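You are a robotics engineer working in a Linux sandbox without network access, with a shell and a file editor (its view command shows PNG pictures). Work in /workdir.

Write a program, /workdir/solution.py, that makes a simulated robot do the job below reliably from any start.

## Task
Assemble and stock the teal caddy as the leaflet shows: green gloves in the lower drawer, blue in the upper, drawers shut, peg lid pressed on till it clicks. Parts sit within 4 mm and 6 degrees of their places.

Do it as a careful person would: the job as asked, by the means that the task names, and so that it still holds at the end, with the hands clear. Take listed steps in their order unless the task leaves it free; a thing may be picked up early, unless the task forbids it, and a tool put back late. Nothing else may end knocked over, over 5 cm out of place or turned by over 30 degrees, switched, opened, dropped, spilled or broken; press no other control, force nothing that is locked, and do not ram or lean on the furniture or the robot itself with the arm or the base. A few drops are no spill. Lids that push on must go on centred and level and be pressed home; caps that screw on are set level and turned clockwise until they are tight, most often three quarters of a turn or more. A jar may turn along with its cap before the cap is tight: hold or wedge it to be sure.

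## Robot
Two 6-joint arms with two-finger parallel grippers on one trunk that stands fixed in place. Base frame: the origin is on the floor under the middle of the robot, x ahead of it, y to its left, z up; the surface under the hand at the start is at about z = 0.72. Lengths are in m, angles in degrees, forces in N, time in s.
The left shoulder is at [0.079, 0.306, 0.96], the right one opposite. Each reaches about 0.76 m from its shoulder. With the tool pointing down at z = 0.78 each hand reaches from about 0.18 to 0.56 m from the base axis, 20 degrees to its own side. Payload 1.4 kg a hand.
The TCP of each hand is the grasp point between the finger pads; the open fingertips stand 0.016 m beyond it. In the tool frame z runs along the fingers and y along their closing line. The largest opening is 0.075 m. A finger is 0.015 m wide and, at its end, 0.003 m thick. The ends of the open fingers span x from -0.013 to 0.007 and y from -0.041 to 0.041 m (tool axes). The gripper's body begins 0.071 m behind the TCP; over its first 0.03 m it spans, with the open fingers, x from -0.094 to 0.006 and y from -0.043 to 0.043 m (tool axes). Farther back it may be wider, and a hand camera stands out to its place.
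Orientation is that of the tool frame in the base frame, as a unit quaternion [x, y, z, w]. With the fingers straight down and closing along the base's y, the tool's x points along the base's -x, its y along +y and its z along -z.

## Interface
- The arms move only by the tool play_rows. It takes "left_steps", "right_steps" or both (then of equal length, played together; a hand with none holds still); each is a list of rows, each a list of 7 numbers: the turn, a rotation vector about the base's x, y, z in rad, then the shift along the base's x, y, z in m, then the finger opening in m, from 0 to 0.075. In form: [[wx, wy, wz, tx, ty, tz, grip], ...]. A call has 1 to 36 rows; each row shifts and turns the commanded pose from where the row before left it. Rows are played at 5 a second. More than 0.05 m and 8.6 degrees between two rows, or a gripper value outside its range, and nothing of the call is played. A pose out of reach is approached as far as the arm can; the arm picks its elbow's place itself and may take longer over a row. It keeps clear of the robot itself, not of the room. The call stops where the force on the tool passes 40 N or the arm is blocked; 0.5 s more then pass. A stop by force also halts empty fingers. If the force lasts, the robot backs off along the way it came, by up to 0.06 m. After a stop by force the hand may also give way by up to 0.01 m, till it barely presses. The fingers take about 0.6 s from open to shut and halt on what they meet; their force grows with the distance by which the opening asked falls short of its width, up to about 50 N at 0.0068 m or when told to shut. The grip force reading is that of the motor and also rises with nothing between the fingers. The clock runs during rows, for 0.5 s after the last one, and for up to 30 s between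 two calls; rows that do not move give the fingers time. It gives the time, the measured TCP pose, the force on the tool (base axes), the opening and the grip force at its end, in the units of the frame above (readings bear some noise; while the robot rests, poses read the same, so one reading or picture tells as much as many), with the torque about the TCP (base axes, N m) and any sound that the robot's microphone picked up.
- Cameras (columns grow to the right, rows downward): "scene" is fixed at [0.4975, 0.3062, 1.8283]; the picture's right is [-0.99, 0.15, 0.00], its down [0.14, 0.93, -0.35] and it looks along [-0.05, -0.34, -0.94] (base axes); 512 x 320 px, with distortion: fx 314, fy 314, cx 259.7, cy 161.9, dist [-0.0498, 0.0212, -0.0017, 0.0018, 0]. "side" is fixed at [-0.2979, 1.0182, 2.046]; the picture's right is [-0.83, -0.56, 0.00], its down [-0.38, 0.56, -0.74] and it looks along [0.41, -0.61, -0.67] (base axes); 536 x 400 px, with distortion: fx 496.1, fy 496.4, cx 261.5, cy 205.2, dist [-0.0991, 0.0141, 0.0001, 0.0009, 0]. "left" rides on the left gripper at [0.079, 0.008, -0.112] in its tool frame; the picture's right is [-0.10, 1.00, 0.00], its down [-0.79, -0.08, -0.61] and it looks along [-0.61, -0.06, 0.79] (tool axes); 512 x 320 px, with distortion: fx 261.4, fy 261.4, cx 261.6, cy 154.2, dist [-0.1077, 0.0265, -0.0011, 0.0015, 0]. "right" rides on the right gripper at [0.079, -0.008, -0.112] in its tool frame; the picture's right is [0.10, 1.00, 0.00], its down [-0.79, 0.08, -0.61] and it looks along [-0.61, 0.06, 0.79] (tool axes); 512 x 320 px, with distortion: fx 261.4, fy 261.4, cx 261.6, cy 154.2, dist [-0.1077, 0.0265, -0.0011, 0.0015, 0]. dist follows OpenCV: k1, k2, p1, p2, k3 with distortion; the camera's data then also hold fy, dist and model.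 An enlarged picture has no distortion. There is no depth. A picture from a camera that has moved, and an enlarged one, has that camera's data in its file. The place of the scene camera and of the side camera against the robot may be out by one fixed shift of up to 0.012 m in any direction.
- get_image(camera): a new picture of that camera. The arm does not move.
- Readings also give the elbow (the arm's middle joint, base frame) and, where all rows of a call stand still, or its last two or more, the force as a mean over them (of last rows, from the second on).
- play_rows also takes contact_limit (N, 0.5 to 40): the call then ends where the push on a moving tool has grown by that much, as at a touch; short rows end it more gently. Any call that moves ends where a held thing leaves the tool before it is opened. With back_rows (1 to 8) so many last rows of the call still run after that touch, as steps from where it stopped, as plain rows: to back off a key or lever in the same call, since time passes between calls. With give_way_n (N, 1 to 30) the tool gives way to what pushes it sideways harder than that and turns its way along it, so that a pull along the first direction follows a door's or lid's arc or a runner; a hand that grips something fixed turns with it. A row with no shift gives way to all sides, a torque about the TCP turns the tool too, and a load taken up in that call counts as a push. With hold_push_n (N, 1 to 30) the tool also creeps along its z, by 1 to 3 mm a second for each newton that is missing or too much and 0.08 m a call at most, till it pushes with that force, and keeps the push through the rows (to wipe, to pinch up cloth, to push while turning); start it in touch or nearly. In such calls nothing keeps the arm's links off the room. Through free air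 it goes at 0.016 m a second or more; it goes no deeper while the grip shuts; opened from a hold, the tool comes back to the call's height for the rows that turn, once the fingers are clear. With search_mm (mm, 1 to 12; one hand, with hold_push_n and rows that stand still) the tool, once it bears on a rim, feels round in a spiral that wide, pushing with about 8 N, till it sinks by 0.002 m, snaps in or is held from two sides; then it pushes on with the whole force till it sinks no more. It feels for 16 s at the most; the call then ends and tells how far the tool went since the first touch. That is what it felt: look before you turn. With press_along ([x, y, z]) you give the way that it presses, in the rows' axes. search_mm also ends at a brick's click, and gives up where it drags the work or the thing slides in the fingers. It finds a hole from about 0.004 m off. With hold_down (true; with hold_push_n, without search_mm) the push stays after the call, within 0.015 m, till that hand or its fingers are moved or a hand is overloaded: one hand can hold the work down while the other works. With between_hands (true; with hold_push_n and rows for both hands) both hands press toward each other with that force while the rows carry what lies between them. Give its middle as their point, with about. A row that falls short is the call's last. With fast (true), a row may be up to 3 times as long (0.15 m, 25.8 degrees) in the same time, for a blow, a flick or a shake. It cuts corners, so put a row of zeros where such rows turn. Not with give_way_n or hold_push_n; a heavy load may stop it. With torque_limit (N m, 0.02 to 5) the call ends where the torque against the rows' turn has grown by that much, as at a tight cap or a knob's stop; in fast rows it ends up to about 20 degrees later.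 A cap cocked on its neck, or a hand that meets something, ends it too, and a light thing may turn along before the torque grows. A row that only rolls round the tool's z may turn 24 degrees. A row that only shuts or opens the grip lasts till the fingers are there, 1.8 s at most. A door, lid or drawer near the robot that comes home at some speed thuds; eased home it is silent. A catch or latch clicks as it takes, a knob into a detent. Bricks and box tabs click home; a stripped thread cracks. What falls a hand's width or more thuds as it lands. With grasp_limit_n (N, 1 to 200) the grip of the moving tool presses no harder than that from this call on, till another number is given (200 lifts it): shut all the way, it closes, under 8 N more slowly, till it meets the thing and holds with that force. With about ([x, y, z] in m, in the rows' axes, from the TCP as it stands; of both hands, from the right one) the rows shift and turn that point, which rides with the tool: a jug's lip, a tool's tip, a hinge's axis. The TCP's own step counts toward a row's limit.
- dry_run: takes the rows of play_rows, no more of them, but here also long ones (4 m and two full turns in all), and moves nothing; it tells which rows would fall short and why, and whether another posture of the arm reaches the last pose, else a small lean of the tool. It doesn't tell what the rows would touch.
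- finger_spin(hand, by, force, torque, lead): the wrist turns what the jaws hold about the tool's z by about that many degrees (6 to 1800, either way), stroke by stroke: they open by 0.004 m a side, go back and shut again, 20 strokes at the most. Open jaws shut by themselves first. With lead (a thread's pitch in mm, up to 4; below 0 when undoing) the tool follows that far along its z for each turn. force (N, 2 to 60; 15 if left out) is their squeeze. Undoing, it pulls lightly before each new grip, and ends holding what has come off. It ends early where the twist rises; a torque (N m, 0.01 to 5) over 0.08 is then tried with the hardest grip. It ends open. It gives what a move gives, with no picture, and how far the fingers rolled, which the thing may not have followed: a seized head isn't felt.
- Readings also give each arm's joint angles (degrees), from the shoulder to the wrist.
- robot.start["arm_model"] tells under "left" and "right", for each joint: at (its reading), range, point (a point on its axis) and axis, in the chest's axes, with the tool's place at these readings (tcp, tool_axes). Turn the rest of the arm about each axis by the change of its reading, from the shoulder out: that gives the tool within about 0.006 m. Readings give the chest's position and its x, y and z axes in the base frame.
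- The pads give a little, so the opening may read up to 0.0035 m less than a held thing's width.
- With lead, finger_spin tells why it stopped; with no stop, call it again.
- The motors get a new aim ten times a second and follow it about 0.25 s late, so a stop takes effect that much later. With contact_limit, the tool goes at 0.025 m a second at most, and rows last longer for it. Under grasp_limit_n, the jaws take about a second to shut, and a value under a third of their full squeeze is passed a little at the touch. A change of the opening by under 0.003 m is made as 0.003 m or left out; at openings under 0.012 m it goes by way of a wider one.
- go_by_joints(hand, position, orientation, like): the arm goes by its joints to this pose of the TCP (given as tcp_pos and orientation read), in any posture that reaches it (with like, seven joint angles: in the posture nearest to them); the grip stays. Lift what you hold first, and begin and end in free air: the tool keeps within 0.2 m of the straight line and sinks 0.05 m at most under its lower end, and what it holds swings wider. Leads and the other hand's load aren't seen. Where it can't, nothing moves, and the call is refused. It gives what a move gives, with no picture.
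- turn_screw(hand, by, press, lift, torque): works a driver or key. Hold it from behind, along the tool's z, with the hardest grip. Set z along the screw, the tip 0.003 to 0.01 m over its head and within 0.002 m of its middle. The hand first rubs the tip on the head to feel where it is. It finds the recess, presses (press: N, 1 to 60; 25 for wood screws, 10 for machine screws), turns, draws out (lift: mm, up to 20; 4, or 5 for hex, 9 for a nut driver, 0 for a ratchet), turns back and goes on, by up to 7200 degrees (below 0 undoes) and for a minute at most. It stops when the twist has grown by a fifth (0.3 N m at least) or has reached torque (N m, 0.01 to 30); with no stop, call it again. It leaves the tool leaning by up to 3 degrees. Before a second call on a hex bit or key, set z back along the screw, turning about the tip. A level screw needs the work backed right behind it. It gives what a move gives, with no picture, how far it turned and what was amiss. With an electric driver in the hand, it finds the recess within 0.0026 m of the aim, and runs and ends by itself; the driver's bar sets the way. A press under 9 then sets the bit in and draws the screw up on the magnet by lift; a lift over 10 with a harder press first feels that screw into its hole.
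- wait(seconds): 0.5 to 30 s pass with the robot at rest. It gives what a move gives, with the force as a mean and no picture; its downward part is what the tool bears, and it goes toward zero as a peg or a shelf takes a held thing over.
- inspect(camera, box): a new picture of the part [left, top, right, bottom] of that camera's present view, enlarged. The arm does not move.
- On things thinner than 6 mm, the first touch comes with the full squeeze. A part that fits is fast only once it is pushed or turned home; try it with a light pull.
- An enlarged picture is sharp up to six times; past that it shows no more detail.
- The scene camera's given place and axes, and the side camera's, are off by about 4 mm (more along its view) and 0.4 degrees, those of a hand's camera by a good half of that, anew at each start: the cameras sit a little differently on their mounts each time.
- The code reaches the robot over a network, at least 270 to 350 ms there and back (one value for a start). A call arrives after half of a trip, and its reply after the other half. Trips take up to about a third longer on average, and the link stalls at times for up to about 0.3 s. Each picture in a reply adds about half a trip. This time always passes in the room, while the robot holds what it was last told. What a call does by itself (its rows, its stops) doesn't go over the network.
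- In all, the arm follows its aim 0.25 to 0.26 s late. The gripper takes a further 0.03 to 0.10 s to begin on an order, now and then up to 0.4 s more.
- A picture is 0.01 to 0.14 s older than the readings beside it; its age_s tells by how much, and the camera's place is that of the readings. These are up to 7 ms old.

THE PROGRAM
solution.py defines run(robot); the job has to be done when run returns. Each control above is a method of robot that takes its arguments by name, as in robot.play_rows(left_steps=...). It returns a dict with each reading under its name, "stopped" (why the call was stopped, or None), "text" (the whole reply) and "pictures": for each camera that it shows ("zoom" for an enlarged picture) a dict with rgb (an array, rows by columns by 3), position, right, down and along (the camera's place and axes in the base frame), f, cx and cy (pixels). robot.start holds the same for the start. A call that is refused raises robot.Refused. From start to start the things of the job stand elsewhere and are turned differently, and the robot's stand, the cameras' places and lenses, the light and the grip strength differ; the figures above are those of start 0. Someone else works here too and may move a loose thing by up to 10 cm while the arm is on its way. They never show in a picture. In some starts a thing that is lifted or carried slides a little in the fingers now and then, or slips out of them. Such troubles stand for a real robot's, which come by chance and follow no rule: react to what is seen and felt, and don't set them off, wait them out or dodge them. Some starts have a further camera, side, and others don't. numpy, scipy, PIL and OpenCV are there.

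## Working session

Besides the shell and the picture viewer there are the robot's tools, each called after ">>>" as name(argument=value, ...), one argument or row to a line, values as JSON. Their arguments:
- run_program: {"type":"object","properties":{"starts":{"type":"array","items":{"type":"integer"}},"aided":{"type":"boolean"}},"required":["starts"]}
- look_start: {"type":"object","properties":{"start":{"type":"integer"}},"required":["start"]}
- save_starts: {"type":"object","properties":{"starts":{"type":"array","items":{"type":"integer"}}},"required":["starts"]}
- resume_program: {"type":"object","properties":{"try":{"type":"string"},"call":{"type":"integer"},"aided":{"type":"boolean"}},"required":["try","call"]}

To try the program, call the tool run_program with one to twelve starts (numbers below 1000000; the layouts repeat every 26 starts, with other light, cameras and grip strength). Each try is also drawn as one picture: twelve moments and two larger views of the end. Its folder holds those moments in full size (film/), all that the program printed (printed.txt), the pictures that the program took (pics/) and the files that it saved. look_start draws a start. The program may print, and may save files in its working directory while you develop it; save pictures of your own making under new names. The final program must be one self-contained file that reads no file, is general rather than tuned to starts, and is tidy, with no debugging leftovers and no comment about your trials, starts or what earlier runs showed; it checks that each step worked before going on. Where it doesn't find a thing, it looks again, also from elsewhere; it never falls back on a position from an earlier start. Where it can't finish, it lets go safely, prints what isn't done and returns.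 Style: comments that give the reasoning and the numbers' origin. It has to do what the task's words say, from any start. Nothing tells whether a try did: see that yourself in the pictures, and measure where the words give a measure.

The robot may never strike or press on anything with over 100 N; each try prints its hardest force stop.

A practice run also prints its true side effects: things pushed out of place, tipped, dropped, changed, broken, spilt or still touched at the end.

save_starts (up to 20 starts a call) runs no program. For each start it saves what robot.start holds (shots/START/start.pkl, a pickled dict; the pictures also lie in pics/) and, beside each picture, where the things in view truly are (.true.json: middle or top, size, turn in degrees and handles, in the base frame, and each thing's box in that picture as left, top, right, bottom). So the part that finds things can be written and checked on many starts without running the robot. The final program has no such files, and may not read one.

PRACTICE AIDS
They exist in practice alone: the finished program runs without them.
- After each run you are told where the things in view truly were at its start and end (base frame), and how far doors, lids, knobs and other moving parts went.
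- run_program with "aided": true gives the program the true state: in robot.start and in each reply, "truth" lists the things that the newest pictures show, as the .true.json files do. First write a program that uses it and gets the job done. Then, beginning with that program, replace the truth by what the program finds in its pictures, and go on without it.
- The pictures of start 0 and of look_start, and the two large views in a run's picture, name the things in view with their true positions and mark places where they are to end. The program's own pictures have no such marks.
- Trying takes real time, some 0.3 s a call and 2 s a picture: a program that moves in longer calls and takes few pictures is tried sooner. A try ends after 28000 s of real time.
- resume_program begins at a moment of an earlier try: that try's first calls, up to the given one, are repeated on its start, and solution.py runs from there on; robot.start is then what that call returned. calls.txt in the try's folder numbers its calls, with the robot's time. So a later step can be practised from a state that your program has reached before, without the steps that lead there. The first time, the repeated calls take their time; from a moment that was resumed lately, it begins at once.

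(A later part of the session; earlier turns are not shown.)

```bash
cd /workdir && cat src/bench.py
```

```text
# ---------------------------------------------------------------- finding things and handling them

class Trouble(Exception):
    """Something did not go as planned; another attempt may mend it."""


class Thing(Node):
    def __init__(self, kind):
        super().__init__(np.eye(4), None, SHAPES[kind], 0.003 if kind == 'tray' else 0.0005)
        self.kind, self.holder = kind, None
        self.low, self.high = self.corners().min(0), self.corners().max(0)
        self.middle, self.round = (self.low + self.high) / 2, YAWS.get(kind) == [0]
        # The turns that leave it as it is, whether it has a top or not.
        halves = [turn()] + [turn(*axis) for axis in 180 * np.eye(3) if kind in (*PLATES, 'green', 'blue', 'red', 'tape', 'purple')]
        self.flips = [pose(None, self.middle) @ S @ pose(None, -self.middle) for S in halves]

    def slack(self, mm=30, degrees=20):
        """Doubt about a thing: one on the tray stays level and at its height, and a round one has no turn to tell."""
        rise, tilt = (0.15, 0.07) if self.parent is None else (mm, degrees)
        return spreads([mm, mm, rise], [tilt, tilt, 0.01 if self.round else degrees])

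    def skin(self):
        return skin(self.solids, 0.004)

    def is_held(self):
        return not (self.parent is None or isinstance(self.parent, Thing))


def mosaic(tiles):
    """One picture from enlarged parts of the same view."""
    f = tiles[0]['f']
    spans = [(np.array([[0, 0], t['rgb'].shape[1::-1]]) - (t['cx'], t['cy'])) * f / t['f'] for t in tiles]
    low, high = np.min(spans, (0, 1)), np.max(spans, (0, 1))
    rgb = np.zeros(np.r_[(high - low)[::-1], 3].astype(int), np.uint8)
    for tile, span in zip(tiles, spans):
        M = np.c_[np.eye(2) * f / tile['f'], span[0] - low]
        cv2.warpAffine(np.asarray(tile['rgb'], np.uint8), M, rgb.shape[1::-1], rgb, cv2.INTER_LINEAR, cv2.BORDER_TRANSPARENT)
    return dict(rgb=rgb, f=f, cx=-low[0], cy=-low[1])


def grid(T, x, y, step=4):
    """Places up to x and y mm from the middle of T."""
    return apply(T, np.array(np.meshgrid(np.arange(-x, x, step), np.arange(-y, y, step), [0])).reshape(3, -1).T / 1000)


def on_tray(T):
    return pose(None, (*T[:2, 3], TRAY_Z)) @ turn(z=heading(T))


# What lies on the tray, coloured and large things first, with the turns (degrees) in which each looks different.
YAWS = dict(caddy=range(0, 360, 4), green=range(-90, 90, 9), blue=range(-90, 90, 9), red=range(-90, 90, 10),
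            tape=[0], pink=[0], yellow=[0], purple=[0], brown=[0],
            drawer=range(-90, 90, 6), lid=range(-90, 90, 6), long=range(-88, 90, 4), short=range(-90, 90, 9))
COUNTS, PLATES = dict(drawer=2, short=3), ('long', 'short')
# Right sightings are 0.6 to 0.9 alike. Many an edge resembles a divider seen from above, so these have to be closer.
ALIKE, CLOSER = 0.48, 0.22
# The arms keep this far apart, for the steering that isn't planned; a stop by the robot widens it.
BERTH = 0.035


class Bench:
    """The tray with what stands on it, and the two arms that work there."""

    def __init__(self, robot):
        self.robot, self.belief = robot, Belief()
        self.overhead = self.belief.add(Node(camera_pose(robot.start['pictures']['scene'])), spreads(8, 0.4))
        self.arms = [Arm(robot, self.belief, hand) for hand in ('left', 'right')]
        self.tray = self.new('tray')
        self.tray.local = pose(None, (0.55, 0, TRAY_Z))
        self.things, self.missing = [], [self.new(kind) for kind in YAWS for _ in range(COUNTS.get(kind, 1))]
        self.caddy = self.missing[0]
        self.watcher, self.berth, self.rng = None, BERTH, np.random.default_rng(0)

    def new(self, kind):
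        thing = Thing(kind)
        return self.belief.add(thing, thing.slack())

    def partner(self, arm):
        return self.arms[arm is self.arms[0]]

    def scene(self):
        return [self.tray] + self.things + [arm.tool for arm in self.arms]

    def standing(self):
        return [t for t in self.things if not t.is_held()]

    def loose(self):
        """What stands on the tray itself."""
        return [t for t in self.things if t.parent is None and t.kind in YAWS]

    def relief(self, *without):
        return Relief([self.tray] + [t for t in self.standing() if t not in without and t.parent not in without], self.tray)

    # ---- looking from above

    def sightings(self, picture, thing):
        """Where on the free part of the tray a thing might stand, each turned to fit best."""
        places, stances = self.vacant(grid(self.tray.world(), 185, 385)), [turn(z=yaw) for yaw in YAWS[thing.kind]]
        poses = candidates(picture, thing, [self.tray] + [t for t in self.things if t.parent is thing], places, stances)
        found = []
        # Only its small handle tells a drawer's front from its back.
        for T in poses + [T @ turn(z=180) for T in poses if thing.kind == 'drawer']:
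            best = Sighting(picture, thing, T, self.scene())
            for degrees in (3, -3, 1.2, -1.2) * (not thing.round):
                while best.likeness > ALIKE / 2:
                    other = Sighting(picture, thing, turned(best.pose, degrees), self.scene())
                    if other.strength <= best.strength:
                        break
                    best = other
            found.append(best)
        return found

    def adopt(self, thing, T, parent=None):
        """The camera's error is nearly the same for a thing and for the tray under it. One that isn't standing hangs on the tray."""
        thing.parent = parent
        self.belief.put(thing, inv(self.tray.world()) @ T, self.tray, thing.slack(3, 1.5))
        self.belief.rehang(thing, parent)
        self.missing.remove(thing)
        self.things.append(thing)
        if thing.kind in PLATES and thing.holder is None:
            holder = thing.holder = self.new(thing.kind + '_holder')
            self.belief.put(holder, np.eye(4), thing, spreads([1, 0.3, 0.1], 0.3))
            self.belief.rehang(holder, None)
            self.things.append(holder)

    def vacant(self, places):
        """Those of the places on which nothing stands."""
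        for t in self.loose():
            X = apply(inv(t.world()), places)
            places = places[~((X > t.low - 0.008) & (X < t.high + 0.008))[:, :2].all(1)]
        return places

    def find_tray(self):
        self.use()
        for _ in range(3):
            self.view = Picture(self.robot.get_image(camera='scene')['pictures']['scene'], self.overhead)
            saved, fits = self.belief.save(), []
            for T in candidates(self.view, self.tray, [], grid(pose(None, (0.55, 0, TRAY_Z)), 200, 300), [turn(z=yaw) for yaw in range(-30, 31, 2)]):
                self.belief.put(self.tray, T, None, self.tray.slack())
                fits.append((support(self.belief.fit([self.view], [self.tray], self.scene(), (6, 4, 3))[self.tray]), self.belief.save()))
                self.belief.restore(saved)
            score, state = max(fits, key=lambda fit: fit[0], default=(0, None))
            if score > SEEN:
                return self.belief.restore(state)
        raise Trouble('the parts tray is not seen')

    def overview(self):
        """The tray from the scene camera, in tiles enlarged three times: about a pixel a millimetre."""
        self.use()
        uv = self.view.project(apply(self.tray.world(), list(itertools.product((-0.2, 0.2), (-0.4, 0.4), (0, 0.1)))))
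        low, high, size = np.maximum(uv.min(0), 0), np.minimum(uv.max(0), self.view.size), self.view.size // 3
        corners = [np.linspace(min(a, b - s), b - s, math.ceil((b - a) / (0.93 * s))) for a, b, s in zip(low, high, size)]
        boxes = [np.r_[corner, corner + size].astype(int).tolist() for corner in itertools.product(*corners)]
        picture = Picture(mosaic([self.robot.inspect(camera='scene', box=b)['pictures']['zoom'] for b in boxes]), self.overhead)
        picture.detail = detail(picture.rgb)
        return picture

    def lose(self, thing):
        self.belief.rehang(thing, None)
        self.things.remove(thing)
        self.missing.append(thing)

    def survey(self, least=ALIKE):
        """Checks that everything is where it is believed to be, and searches the tray for what is not."""
        picture = self.overview()
        self.belief.register([picture], [self.tray], self.scene())
        doubtful = []
        for sighting in [Sighting(picture, thing, thing.world(), self.scene()) for thing in self.loose()]:
            if sighting.likeness > least + CLOSER * (sighting.thing is not self.caddy) and apart(sighting.pose, sighting.thing.world())[0] < 7:
                sighting.claim()
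            else:
                note('lost', sighting.thing.kind, sighting.likeness, apart(sighting.pose, sighting.thing.world())[0])  #dev
                self.lose(sighting.thing)
                doubtful.append(sighting)
        # A drawer's wall looks like a divider, so large things come first, and the sighting that explains the most.
        for kinds in set(YAWS) - set(PLATES), YAWS, YAWS:
            found = [s for thing in {t.kind: t for t in self.missing if t.kind in kinds}.values() for s in self.sightings(picture, thing)]
            found += [s for s in doubtful if s.thing.kind in kinds]
            while found:
                best = max(found, key=Sighting.weigh)
                found.remove(best)
                thing = next((t for t in self.missing if t.kind == best.thing.kind), None)
                if thing and best.likeness > least + CLOSER * (thing.kind in PLATES) and len(self.vacant(best.pose[None, :3, 3])):
                    self.adopt(thing, best.pose)
                    best.claim()
                    note('found', thing.kind, best.likeness, thing.world()[:2, 3] * 1000, heading(best.pose))  #dev
                elif best.likeness > 0.25:  #dev
                    note('left', best.thing.kind, best.likeness, best.strength)  #dev
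        show(self, picture, 'survey')  #dev

    # ---- looking with a hand's camera

    def glance(self, arm, *wanted):
        """Fits the fingers, then what stands, then what is held. The wanted things may have moved a little."""
        belief, arms, pictures, scene, held = self.belief, [arm], [arm.picture()], self.scene(), arm.held
        hits = belief.register(pictures, [arm.tool], scene)
        if self.watcher not in (None, arm) and wanted and wanted[0].parent:
            part = wanted[0]
            arms.append(self.watcher)
            pictures.append(self.watcher.picture(apply(part.world(), list(itertools.product(
                *zip(part.low - (0.03, 0.03, 0.05), part.high + (0.03, 0.03, 0.015)))))))
        free = [t for t in wanted if t is not held]
        for thing in free:
            belief.loosen(thing, thing.slack(1.5, 1))
        # At a handover the two hands see each other and the part between them.
        offered = [t for t in free if t.is_held()]
        hits.update(belief.register(pictures, self.standing() + offered + [a.tool for a in arms if offered], scene))
        for thing in dict.fromkeys(free + [t for t in self.loose() if support(hits.get(t, [])) < 0.25]):
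            belief.reconsider(hits, [(thing, thing.slack(8, 5))], pictures, [thing], scene)
        belief.reconsider(hits, [(a.joints, a.DOUBT / 2) for a in arms], pictures, self.standing(), scene)
        # A divider that is held by its faces shows only its edge to that hand's camera.
        if held and (len(pictures) > 1 or held.kind not in PLATES or arm.width > 0.01):
            # The pads fix a held thing across their faces; along them it may have slid or swung.
            belief.loosen(held, spreads([3, 0.1, 3], [0.1, 5, 0.1]), inv(held.local))
            hits.update(belief.register(pictures, [held], scene))
            belief.reconsider(hits, [(held, spreads([8, 0.5, 8], [1, 10, 1]), inv(held.local))], pictures, [held], scene)
        show(self, pictures, arm.hand, hits)  #dev
        return hits

    def look(self, arm, *wanted):
        """A glance that raises Trouble if a wanted thing isn't where it should show, or another is clearly gone."""
        for thing, hits in self.glance(arm, *wanted).items():
            # What is held is also felt, and a bystander is fitted less closely, so these get by with less.
            allowance = 0.15 if thing is arm.held else 0 if thing in wanted else 0.2 if thing in self.loose() else 1
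            if len(hits) >= TELLING * (1 if thing in wanted else 2) and support(hits) < self.belief.bar - allowance:
                raise Trouble(f'the {thing.kind} is not where it was')

    def views(self, arm, part, T, hiding=(), mark=lambda view, way: 1):
        """Poses of the hand from which its camera shows the part at pose T, best first, and the function that rates them."""
        scene = [Node(T, None, part.solids), *hiding] + [t for t in self.standing() if t is not part]
        points = apply(T, np.random.default_rng(0).permutation(part.skin())[:100])

        def merit(view):
            eye = apply(view, arm.mount[:3, 3])
            distances = np.linalg.norm(points - eye, axis=1)
            rays = (points - eye) / distances[:, None]
            return min(np.mean(cast(eye, rays, scene)[3] == 0), mark(view, rays.mean(0))) - 0.5 * (distances.mean() - 0.34)

        # At a tilt of 68 degrees less its elevation the camera has the part in view below the fingers.
        views = np.array([pose(None, points.mean(0)) @ turn(z=azimuth) @ turn(y=elevation) @ shift(-distance, 0, 0) @ turn(y=-elevation)
                          @ aim(0, 68 - elevation) @ pose(None, -arm.mount[:3, 3]) for azimuth in range(-90, 91, 10)
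                          for elevation in (24, 30, 36, 44, 52, 62) for distance in (340, 400, 460, 530)])
        views = views[arm.ease(views) > 0.3]
        return sorted(views[self.relief().rise(views, self.body(arm), 14) < -0.02], key=merit, reverse=True), merit

    def watch(self, worker, part, T, tools):
        """A hand's camera can't tell a held part's depth, so the other hand is set to see it from the side, near pose T.

        It keeps off the worker's way through these poses of its tool.
        """
        arm = self.partner(worker)
        way = [T for a, b in zip([worker.tool.world()] + tools, tools[:2]) for T in self.route(worker, a, b)[::4]]
        balls = np.vstack([worker.balls(tool) for tool in way + tools])

        def mark(view, way):
            # A view 30 degrees off the worker's own is good enough.
            return 2 * abs(way @ tools[-1][:3, 1]) if gap_between(arm.balls(view), balls) > self.berth else -1

        views, merit = self.views(arm, part, T, [Node(tools[-1], None, worker.solids(0.01))], mark)
        if not views or merit(views[0]) < 0.05:
            note('NO WATCHER')  #dev
            return self.use(worker)
        if self.watcher is not arm or merit(arm.tool.world()) < merit(views[0]) - 0.15:
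            self.use(arm)
            self.travel(arm, views[0])
            self.look(arm)
        self.watcher = arm
        note('watch', merit(arm.tool.world()), merit(views[0]), arm.tool.world()[:3, 3] * 1000)  #dev

    def calibrate(self, arm):
        """A few looks at the tray from well above it teach the belief the arm's errors."""
        self.use(arm)
        for x, y, z, azimuth, tilt in (-110, 180, 230, 0, 5), (-90, 130, 200, -35, 20), (-60, 200, 190, 20, 30), (-110, 90, 190, 0, 12):
            spot = pose(None, self.tray.world()[:3, 3]) @ shift(x, arm.side * y, z)
            views = [shift(-back, 0, 0) @ spot @ aim(arm.side * azimuth, tilt + back / 4) for back in range(0, 121, 20)]
            with contextlib.suppress(Trouble):
                self.travel(arm, views[np.argmax(np.minimum(arm.ease(views), 0.7))])
            self.look(arm)

    # ---- moving

    def use(self, *arms):
        """Arms that aren't needed go to their rest."""
        for arm in self.arms:
            if arm not in arms and not arm.parked:
                self.travel(arm, arm.rest)
                arm.parked, self.watcher = True, None

    def body(self, arm):
        """Points all over the hand and what it holds, in the tool's frame."""
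        points = arm.skin(max(arm.grip, arm.opening))
        return np.vstack([points, apply(arm.held.local, arm.held.skin())]) if arm.held else points

    def route(self, arm, start, goal):
        """Poses that pass over everything, along the arc that the joints describe or, where that is better, inside it."""
        relief, body, arc, routes = self.relief(), self.body(arm), arm.arc(start, goal), []
        for gap, inward in itertools.product((14, 7), (0, 25, 50, 90)):
            poses = [shift(-inward * math.sin(a), 0, 0) @ T for a, T in zip(np.linspace(0, math.pi, len(arc)), arc)]
            rises = np.maximum(relief.rise(poses, body, gap) + 0.008, 0)
            rises = np.max([rises, np.r_[rises[1:], 0], np.r_[0, rises[:-1]]], 0)
            rises = np.minimum(np.maximum.accumulate(rises), np.maximum.accumulate(rises[::-1])[::-1])
            poses = [shift(0, 0, 1000 * rise) @ T for rise, T in zip(rises, poses)]
            # The smaller gap is only for where the arm can't rise high enough for the larger one.
            routes.append((rises.max() + inward / 4000 + 0.15 * (gap < 14) + 2 * max(0.05 - arm.ease(poses).min(), 0), poses))
        return min(routes, key=lambda route: route[0])[1]

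    def travel(self, arm, goal):
        """Up, across and down."""
        if arm.adrift:
            arm.move(shift(0, 0, 25) @ arm.tool.world(), pace=6)
        start = arm.tool.world()
        poses = self.route(arm, start, goal)
        note('  route top', 1000 * max(T[2, 3] for T in poses), 'ease', arm.ease(poses).min())  #dev
        # Each corner is named twice, so that the lagging arm doesn't cut it.
        up, down = line(start, poses[0], 14), line(poses[-1], goal, 12)
        self.go(arm, *up, *poses[:-1:3], poses[-1], poses[-1], *down, pace=34)

    def go(self, arm, *goals, **options):
        if max(apart(arm.tool.world(), T)[0] for T in goals) > 0.3 or len(goals) > 1:
            stopped = arm.move(*goals, **options)
            if stopped:
                self.berth += 0.02 * ('other arm' in stopped)
                raise Trouble(f'the {arm.hand} arm was stopped: {stopped}')

    def seize(self, arm, part, grasp, width, axial=False):
        """Comes to a part in steps, from above or along the fingers, looks at each, and shuts the fingers on it."""
        def before(mm):
            return part.world() @ grasp @ shift(0, 0, -mm) if axial else shift(0, 0, mm) @ part.world() @ grasp

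        relief = self.relief(*[part] * axial)
        arm.grip = max(openings(width), key=lambda opening: min(relief.room(before(4 * axial)[None], arm.skin(opening))[0], 0.3))
        self.travel(arm, before(45))
        self.look(arm, part)
        arm.settle(before(40), 10)
        self.go(arm, before(22), pace=7)
        self.look(arm, part)
        arm.settle(before(20), 6)
        self.go(arm, before(0), pace=5)
        arm.settle(before(0), 1.8)
        arm.set_grip(0, grasp_limit_n=SQUEEZE.get(part.kind, 200))
        arm.width = width
        if not arm.is_holding():
            raise Trouble(f'the fingers shut to {1000 * arm.opening:.1f} mm on the {part.kind}')

    def pick(self, arm, part, grasp, width, axial=False):
        self.seize(arm, part, grasp, width, axial)
        arm.source = part.world()
        # The pads centre and square the part; along their faces it lies as the hand happened to meet it.
        grasp = nudged(grasp, twist_between(part.world() @ grasp, arm.tool.world()) * (1, 0, 1, 0, 1, 0))
        # Of the ways to name its ends, that one is kept in which the grasp is nearest to a usual one.
        usual = np.array([G for G, _, _ in GRASPS[part.kind]])
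        grasp = min((S @ grasp for S in part.flips), key=lambda G: np.abs((G - usual) * (1, 1, 1, 20)).sum((1, 2)).min())
        self.belief.put(part, inv(grasp), arm.tool, spreads([2, 0.3, 2], [0.5, 2, 0.5]), grasp)

    def let_go(self, arm, parent):
        part = arm.held
        self.belief.rehang(part, parent)
        self.belief.loosen(part, spreads(1.5, 1.5))
        arm.release()

    def set_down(self, arm, place):
        part = arm.held
        self.use(arm)
        self.travel(arm, shift(0, 0, 25) @ place @ inv(part.local))
        self.glance(arm, part)
        self.go(arm, place @ inv(part.local), pace=3, learn=0)
        self.let_go(arm, None)
        self.belief.put(part, on_tray(part.world()), None, part.slack(4, 3))
        self.go(arm, shift(0, 0, 35) @ arm.tool.world(), pace=6)

    def slide(self, place):
        """Pulls the caddy over the tray by its middle wall. It is turned at that end of the way where it is to stand askew."""
        caddy = self.caddy
        square, askew = sorted((caddy.world(), place), key=lambda T: abs(heading(T)))
        legs = [pose(square[:3, :3], askew[:3, 3]), place]
        _, _, grasp, width, arm = max(((*Choice(arm, caddy, self.relief()).best([legs], [0], self.relief(caddy)), arm)
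                                       for arm in self.arms if not arm.held), key=lambda option: option[0])
        if grasp is None:
            raise Trouble('neither arm can slide the caddy')
        note('slide', arm.hand, caddy.world()[:2, 3] * 1000, heading(caddy.world()), 'to', place[:2, 3] * 1000, heading(place), 'at', grasp[0, 3] * 1000, 'tilt', math.degrees(math.acos(-grasp[2, 2])))  #dev
        self.use(arm)
        self.seize(arm, caddy, grasp, width)
        for leg in legs:
            for _ in range(3):
                mm, degrees = apart(caddy.world(), leg)
                if mm < 3.5 and degrees < 1.2:
                    break
                hold = inv(caddy.world()) @ arm.tool.world()
                arm.haul(leg @ hold)
                moved = arm.tool.world() @ inv(hold)
                self.belief.put(caddy, on_tray(moved), None, caddy.slack(4, 2))
                self.look(arm, caddy)
                note('  caddy', tw(leg, caddy.world()), 'guess', tw(caddy.world(), moved), true_of('caddy'))  #dev
        arm.release()
        self.go(arm, shift(0, 0, 35) @ arm.tool.world(), pace=6)
        self.look(arm, caddy)
        note('slid', tw(place, caddy.world()), true_of('caddy'))  #dev


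# Things that may give in a grip are held with this many newtons; all others with the full squeeze.
SQUEEZE = dict(green=20, blue=20, red=20, purple=20, yellow=25, tape=25, pink=30, brown=30)
```

```bash
cd /workdir && cat src/arm.py src/plan.py
```

```text
# ---------------------------------------------------------------- an arm

class Joints(Node):
    """The arm from its foot to its tool. Its errors: each joint's zero, and how far each yields under its load."""

    def __init__(self, chain, foot):
        super().__init__(np.eye(4), foot)
        self.chain, self.home, self.error = chain, foot.local.copy(), np.zeros(12)
        self.read(chain.at)

    def load(self, q):
        """Gravity's torque on the joints (N m) for rough link masses; only its pattern over postures matters."""
        T, P, A = self.chain.links(q)
        places = np.array([P[1], (P[1] + P[2]) / 2, (P[2] + P[3]) / 2, P[3], P[5], apply(T, [-0.04, 0, -0.11])])
        weights = np.outer([0, 1.3, 1.0, 0.45, 0.35, 0.7], [0, 0, -9.81])
        return np.array([np.cross(places[i:] - P[i], weights[i:]).sum(0) @ A[i] for i in range(6)])

    def read(self, q):
        self.q, self.torque = q, self.load(q)
        self.restore(self.error)

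    def state(self):
        return self.error

    def restore(self, state):
        self.error = state
        T, self.points, self.axes = self.chain.links(self.q + self.offsets(self.torque))
        self.local = inv(self.home) @ T

    def offsets(self, torque):
        return self.error[:6] + self.error[6:] * torque

    def nudge(self, change):
        self.restore(self.error + change)

    def slopes(self):
        J = adjoint(self.parent.world() @ inv(self.home)) @ np.c_[np.cross(self.points, self.axes), self.axes].T
        return np.c_[J, J * self.torque]


def between(A, B, share):
    return pose(rot(share * rotvec(B[:3, :3] @ A[:3, :3].T)) @ A[:3, :3], A[:3, 3] + share * (B[:3, 3] - A[:3, 3]))


def line(A, B, pace):
    """Poses from A (left out) to B, at most pace mm apart; a degree counts as 4 mm, about the hand's length."""
    mm, degrees = apart(A, B)
    n = max(1, math.ceil(max(mm, 4 * degrees) / pace))
    return [between(A, B, (k + 1) / n) for k in range(n)]


def gap_between(a, b):
    """The least distance between two sets of balls."""
    return (np.linalg.norm(a[:, None, :3] - b[:, :3], axis=2) - a[:, None, 3] - b[:, 3]).min()


class Arm:
    """Moves one hand to true poses, through what is believed about its errors."""

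    # Half the dead zone that friction gives each joint, from the lag between command and reading.
    PLAY = np.radians([0.12, 0.22, 0.22, 0.2, 0.2, 0.12])
    # In free air a joint rests up to this far from its command; more than that means that the hand touches something.
    LAG = math.radians(1.5)
    # What the joints' errors leave unexplained; it changes with the posture.
    DRIFT = spreads(1.0, 0.2)
    # The motors' torque for each radian that a joint is held back (N m), from force readings against a fixed thing.
    STIFFNESS = np.array([80, 80, 80, 10, 10, 10])
    # The force is reckoned from the motors' torque, which tells nothing along an arm that is nearly straight.
    STRAIGHTEST = math.radians(14)
    # Each joint's zero may be some degrees off, and its sag some tenths of a degree for each N m.
    DOUBT = np.radians([2.5] * 6 + [0.01, 0.1, 0.3, 0.5, 0.5, 0.01])
    OPEN = 0.075

    def __init__(self, robot, belief, hand):
        self.robot, self.belief, self.hand, self.side = robot, belief, hand, 1 if hand == 'left' else -1
        start = robot.start
        self.chain = Chain(start['arm_model'][hand], pose(np.array(start['chest axes']).T, start['chest position']))
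        self.mount = inv(self.chain.tool) @ camera_pose(start['pictures'][hand])
        self.foot = belief.add(Node(pose(None, self.chain.point[0])), spreads(5, 0.4))
        self.joints = belief.add(Joints(self.chain, self.foot), self.DOUBT)
        self.tool = belief.add(Node(np.eye(4), self.joints, hand_shape(self.OPEN), 0.0007), self.DRIFT)
        self.camera = belief.add(Node(self.mount, self.tool), spreads(2.5, 0.25))
        self.view = Picture(start['pictures'][hand], self.camera)
        self.back = wrist_shape(1000 * self.mount[1, 3])
        # Beside the trunk it is out of the way and out of the scene camera's view.
        self.rest = pose(None, (0.2, self.side * 0.45, 0.96)) @ aim(self.side * 45, 10)
        self.command, self.aim = self.chain.tool, self.chain.at
        self.way, self.bias = np.zeros(6), np.zeros(6)
        self.opening = self.grip = self.OPEN
        self.source = self.width = None
        self.parked, self.adrift, self.heard = False, False, ''
        self.skins = {}

    @property
    def held(self):
        return next((node for node in self.belief.nodes if node.parent is self.tool and node is not self.camera), None)

    def solids(self, opening):
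        return hand_shape(round(opening, 3)) + self.back

    def skin(self, opening):
        """Points all over the hand at this opening."""
        key = round(opening, 3)
        if key not in self.skins:
            self.skins[key] = np.vstack([skin(hand_shape(key)[1:] + self.back[1:], 0.005),
                                         skin(hand_shape(key)[:1] + self.back[:1], 0.012)])
        return self.skins[key]

    def balls(self, T):
        """Balls (middle and radius) round the arm as it reads with the tool at T, sized by where dry_run lets two arms meet."""
        T, P, A = self.chain.links(self.solve([T], False)[0][0])
        # The forearm starts 63 mm above the elbow's axis.
        knee = P[2] + 0.063 * np.cross(P[3] - P[2], A[2]) / np.linalg.norm(P[3] - P[2])
        hand = np.array([(-43, 0, -163, 40), (-43, 0, -115, 40), (-43, 0, -55, 35), (0, 0, -5, 25), (85, 0, -120, 15),
                         *itertools.product((-83, 3), (-56, 56), [-62], [12])]) / 1000
        return np.vstack([np.linspace((*knee, 0.068), (*P[3], 0.056), 7), (*P[2], 0.06), (*P[4], 0.046),
                          np.c_[apply(T, hand[:, :3]), hand[:, 3]]])

    def arc(self, start, goal):
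        """The tool's poses as all joints turn evenly from one pose to the other."""
        a, b = self.chain.inverse([start, goal])[0]
        return [start] + [self.chain.forward(q) for q in np.linspace(a, b, 3 + int(np.abs(b - a).max() / 0.03))[1:-1]] + [goal]

    def note(self, T):
        """Takes in a reading of the tool's pose."""
        q = self.chain.inverse(T)[0][0]
        moved = np.linalg.norm(q - self.joints.q)
        self.joints.read(q)
        if moved > 0.003:
            kept, slot = math.exp(-moved / 0.6), self.tool.slot
            self.tool.local = between(np.eye(4), self.tool.local, kept)
            self.belief.P[slot] *= kept
            self.belief.P[:, slot] *= kept
            self.belief.loosen(self.tool, np.hypot(self.DRIFT * math.sqrt(1 - kept ** 2), spreads(0.25, 0.04)))

    def picture(self, points=None):
        """The camera's whole view, or the part round these points enlarged."""
        if points is None:
            data = self.robot.get_image(camera=self.hand)['pictures'][self.hand]
        else:
            data = self.robot.inspect(camera=self.hand, box=self.view.box_round(points))['pictures']['zoom']
        self.note(camera_pose(data) @ inv(self.mount))
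        return Picture(data, self.camera)

    def solve(self, poses, exact=True):
        """The joint readings at which the tool truly has these poses, and how much farther the elbow could stretch there."""
        least = self.STRAIGHTEST + max(self.joints.offsets(self.joints.torque)[2], 0)
        q, bend = self.chain.inverse(self.joints.home @ inv(self.foot.local) @ np.array(poses) @ inv(self.tool.local), least)
        torques = np.array([self.joints.load(each) for each in q]) if exact else self.joints.torque
        return q - self.joints.offsets(torques), bend - least

    def ease(self, poses):
        """0 where a pose is barely reached, 1 where elbow, joint ranges and trunk leave plenty of room."""
        q, spare = self.solve(poses, False)
        margin = np.minimum(q - self.chain.range[:, 0], self.chain.range[:, 1] - q).min(1)
        # The robot keeps the hand's camera clear of its shoulders and the beam under them; these limits are dry_run's.
        x, _, z = self.chain.carry(q, self.mount[:3, 3]).T
        ahead = x - np.interp(z, (0.9, 0.95, 1.0, 1.05), (0.197, 0.16, 0.16, 0.05))
        return np.min([np.degrees(spare) / 28, (np.degrees(margin) - 2) / 12, ahead / 0.015], 0, initial=1)

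    def follow(self, angles, learn=LAG):
        """Plays rows that lead the joints through these readings, and learns up to so much of the lag that is left."""
        rows = []
        for q in np.clip(angles, *(self.chain.range + (0.015, -0.015)).T):
            self.way = np.clip(self.way + 2 * (q - self.aim) / self.PLAY, -1, 1)
            self.aim = q
            goal = self.chain.forward(q + self.bias + self.PLAY * self.way)
            for T in line(self.command, goal, 34):
                rows.append([*rotvec(T[:3, :3] @ self.command[:3, :3].T), *(T[:3, 3] - self.command[:3, 3]), self.grip])
                self.command = T
        for first in range(0, len(rows), 36):
            amiss = self.play(rows[first:first + 36])
            if amiss:
                return amiss
        if learn:
            if self.adrift:
                self.command, self.adrift = self.chain.forward(self.joints.q + self.PLAY * self.way), False
            else:
                self.bias = np.clip(self.bias + 0.8 * np.clip(self.aim - self.joints.q, -0.02, 0.02), -learn, learn)
            self.aim = self.joints.q
        return None

    def take(self, reply):
        """Takes in a reply's readings, and gives the pose among them."""
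        reading = pose(Rotation.from_quat(reply[self.hand + '_orientation']).as_matrix(), reply[self.hand + '_tcp_pos'])
        self.note(reading)
        self.heard += reply.get('heard') or ''
        self.opening = reply[self.hand + '_opening']
        self.tool.solids = hand_shape(self.opening)
        tell(self, reply)  #dev
        return reading

    def play(self, rows, **options):
        """Tells why the rows were stopped or fell short, if they did."""
        try:
            reply = self.robot.play_rows(**{self.hand + '_steps': np.array(rows, float).tolist()}, **options)
            amiss = reply['stopped'] or next((reply[key] for key in reply if 'out of reach' in key), None)
            self.take(reply)
        except self.robot.Refused as refusal:
            amiss = str(refusal)
        if amiss:
            # The robot goes on from a pose that it measured under load. Only the next move in free air shows which.
            self.command, self.adrift = self.take(self.robot.wait(seconds=1)), True
            self.aim, self.way, self.bias = self.joints.q, np.zeros(6), np.zeros(6)
        return amiss

    def move(self, *goals, pace=10, learn=LAG):
        """Straight from goal to goal, pace mm a row."""
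        poses, self.parked = [self.tool.world()], False
        for goal in goals:
            poses += line(poses[-1], goal, pace)
        return self.follow(self.solve(poses[1:])[0], learn)

    def settle(self, goal, within, tries=3, learn=LAG):
        """Moves till the tool is within so many mm of the goal, as far as friction lets it."""
        for _ in range(tries):
            mm, degrees = apart(self.tool.world(), goal)
            if max(mm, 2 * degrees) < within or self.move(goal, pace=4, learn=learn):
                break

    def haul(self, goal):
        """Moves a load that drags. The lag that it causes is learnt, and forgotten at the end to leave no strain."""
        bias = self.bias
        self.settle(goal, 2.0, 4, 4 * self.LAG)
        self.bias = bias
        self.follow([self.joints.q], 0)

    def press(self, force):
        """Pushes on what the tool touches with this force (N, base axes), and eases off again.

        The wrist is eight times softer than the elbow, so a straight command would push sideways as well.
        """
        q = self.joints.q
        T, points, axes = self.chain.links(q)
        lag = np.cross(axes, T[:3, 3] - points) @ force / self.STIFFNESS
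        self.follow([q + share * lag for share in np.sin(np.linspace(0, math.pi, 21)[1:]) ** 2], 0)

    def set_grip(self, opening, **options):
        self.grip = float(np.clip(opening, 0, self.OPEN))
        self.play([[0] * 6 + [self.grip]] * 2, **options)

    def is_holding(self):
        """The pads give, so the opening reads up to 3.5 mm less than a held part is wide."""
        return max(self.width - 0.0045, 0.001) < self.opening < self.width + 0.003

    def release(self):
        """Openings under 12 mm are only reached by way of a wider one."""
        self.set_grip(max(self.width + 0.007, 0.013))


# ---------------------------------------------------------------- room for the hand, and choice of grasp

class Relief:
    """The height of everything on the tray in 1 mm cells, also grown by several gaps.

    A pose that clears it can be reached and left straight from above.
    """

    GAPS = (0, 2, 4, 7, 14)

    def __init__(self, things, tray):
        self.origin, self.shape = tray.world()[:2, 3] - (0.45, 0.65), (900, 1300)
        self.height = np.full(self.shape, TRAY_Z, np.float32)
        for T, solids in [(tray.world(), SHAPES['beyond'])] + [(t.world(), t.solids) for t in things]:
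            for s in solids:
                self.add(T, s)
        self.grown = {}

    def add(self, T, solid):
        V = apply(T, solid.corners)
        cells = np.clip(np.round((V[:, :2] - self.origin) * 1000), 0, np.array(self.shape) - 1).astype(np.int32)
        low = cells.min(0)
        mask = np.zeros(cells.max(0) - low + 1, np.uint8)
        cv2.fillConvexPoly(mask, cv2.convexHull(np.ascontiguousarray((cells - low)[:, ::-1])), 1)
        ij = np.argwhere(mask) + low
        N = solid.normals @ T[:3, :3].T
        offsets, up = solid.offsets + N @ T[:3, 3], N[:, 2] > 0.3
        z = ((offsets[up] - (ij / 1000 + self.origin) @ N[up, :2].T) / N[up, 2]).min(1, initial=V[:, 2].max())
        self.height[tuple(ij.T)] = np.maximum(self.height[tuple(ij.T)], z)

    def rise(self, poses, points, gap):
        """How far each pose of these points has to rise to keep this gap (mm); below 0 where it has more."""
        if gap not in self.grown:
            disc = cv2.getStructuringElement(cv2.MORPH_ELLIPSE, (2 * gap + 1,) * 2)
            self.grown[gap] = cv2.dilate(self.height, disc) + np.float32(gap / 1000)
        poses, points, rises = np.array(poses, np.float32), points.astype(np.float32), [np.zeros(0)]
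        for first in range(0, len(poses), 100):
            T = poses[first:first + 100]
            X = T[:, :3, :3] @ points.T + T[:, :3, 3:]
            i, j = (np.clip(((X[:, k] - np.float32(self.origin[k])) * 1000 + 0.5).astype(np.int32), 0, self.shape[k] - 1)
                    for k in (0, 1))
            rises.append((self.grown[gap][i, j] - X[:, 2]).max(1))
        return np.concatenate(rises)

    def room(self, poses, points):
        """A mark for the gap that each pose keeps: below 0 where it collides, 1 from 7 mm on."""
        marks, left = np.full(len(poses), -1.0), np.arange(len(poses))
        for gap, mark in zip(self.GAPS, (0.1, 0.55, 0.9, 1.0)):
            left = left[self.rise(poses[left], points, gap) < 0]
            marks[left] = mark
        return marks


def pinches(width, azimuths, tilts, places, cost=lambda *place: 0.0):
    """Grasps of an upright part: the tool's pose in the part's frame, the width (m) and a cost.

    The places are the TCP's (forward, up) in mm. A steep tool sees more, so lean costs a little.
    """
    return [(turn(z=azimuth) @ shift(x, 0, z) @ aim(0, tilt), width / 1000, tilt / 400 + cost(x, z))
            for x, z in places for azimuth in azimuths for tilt in tilts]


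def wall_pinches(width, walls, places, height, cost=0.0):
    """Grasps of the walls that run along x at these y."""
    return [(shift(0, y, 0) @ G, *rest) for y in walls
            for G, *rest in pinches(width, [0], TILTS, [(x, height) for x in places], lambda x, z: cost + abs(x) / 300)]


ALL_ROUND, EITHER_END, TILTS = range(0, 360, 10), (0, 180), range(10, 61, 5)
GRASPS = dict(
    long=pinches(4, [0], TILTS, [(x, 55) for x in range(-55, 1, 5)], lambda x, z: abs(x) / 500),
    short=pinches(4, [0], TILTS, [(x, 42) for x in range(-25, 6, 10)], lambda x, z: abs(x + 5) / 300),
    drawer=pinches(9.4, [0], TILTS, itertools.product((-90, -92, -94, -96), (26, 29, 32)), lambda x, z: (z - x) / 100)
    + wall_pinches(2.5, (-46, 46), (-50, -20, 10, 40), 36, 1.5),
    green=pinches(55, EITHER_END, TILTS, itertools.product(range(-45, 46, 10), (18, 22)), lambda x, z: (z + abs(x + 45)) / 500),
    lid=pinches(22, ALL_ROUND, TILTS, [(0, 33)]),
    tape=pinches(49, ALL_ROUND, TILTS, [(0, 19)]),
    red=pinches(56, EITHER_END, TILTS, itertools.product((-11, -3, 8), (68, 74)), lambda x, z: z / 200 + abs(x + 3) / 50)
    + pinches(36, (90, 270), TILTS, [(-15, 72), (0, 72), (15, 72)], lambda x, z: 0.6),
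    pink=pinches(22, ALL_ROUND, TILTS, [(0, 106)]),
    brown=pinches(19, ALL_ROUND, TILTS, [(0, 74)]),
    yellow=pinches(39, ALL_ROUND, TILTS, [(0, 74)]),
    purple=pinches(34, ALL_ROUND, TILTS, [(0, 68)]),
    caddy=wall_pinches(3, [26.5], range(-60, 1, 15), 96))
GRASPS['blue'] = GRASPS['green']


def openings(width):
    """The fingers come down with 9 mm to spare on either side, or with 4 mm where a neighbour stands close."""
    return min(width + 0.018, Arm.OPEN), width + 0.008


NO_PLAN = -9.0


def worth(*marks):
    """The worst mark decides; the others break ties."""
    return np.min(marks, 0) + 0.1 * np.sum(marks, 0)


class Choice:
    """The grasps by which one arm can pick a part up where it is now, or the one by which it holds it."""

    def __init__(self, arm, part, relief):
        self.arm = arm
        if part is arm.held:
            self.grasps, self.widths, self.costs, self.eases, self.rooms = inv(part.local)[None], [arm.width], [0], [1], [1]
            return
        G, widths, costs = (np.array(column) for column in zip(*GRASPS[part.kind]))
        picks = part.world() @ G
        marks = np.minimum(arm.ease(picks), arm.ease(shift(0, 0, 60) @ picks))
        rooms = np.full(len(G), -1.0)
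        for width in set(widths):
            for opening, most in zip(openings(width), (1, 0.3)):
                i = np.flatnonzero((marks > 0) & (widths == width) & (rooms < 0.3))
                rooms[i] = np.maximum(rooms[i], np.minimum(relief.room(picks[i], arm.skin(opening)), most))
        good = rooms > 0
        self.grasps, self.widths, self.costs = G[good], widths[good], costs[good] - costs.min()
        self.eases, self.rooms = marks[good], rooms[good]

    def placings(self, ways):
        """For each way (poses that the part goes through) and each grasp: the tool's poses, and the ease of the worst."""
        tools = np.array(ways)[:, None] @ self.grasps[None, :, None]
        return tools, self.arm.ease(tools).reshape(tools.shape[:3]).min(2)

    def best(self, ways, costs, relief):
        """The best pair of way and grasp, as (worth, way's index, grasp, width)."""
        best = (NO_PLAN, None, None, None)
        if not len(self.grasps) or not len(ways):
            return best
        tools, eases = self.placings(ways)
        costs = np.add.outer(costs, self.costs)
        hoped = worth(*np.broadcast_arrays(eases, self.eases, self.rooms, 1.0)) - costs
        for k in np.argsort(-hoped, None)[:3000]:
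            i, j = np.unravel_index(k, hoped.shape)
            if hoped[i, j] <= best[0]:
                break
            room = relief.room(tools[i, j], self.arm.skin(self.widths[j] + 0.005)).min()
            value = worth(eases[i, j], self.eases[j], self.rooms[j], room) - costs[i, j]
            if min(room, eases[i, j]) > 0 and value > best[0]:
                best = (value, i, self.grasps[j], self.widths[j])
        return best
```

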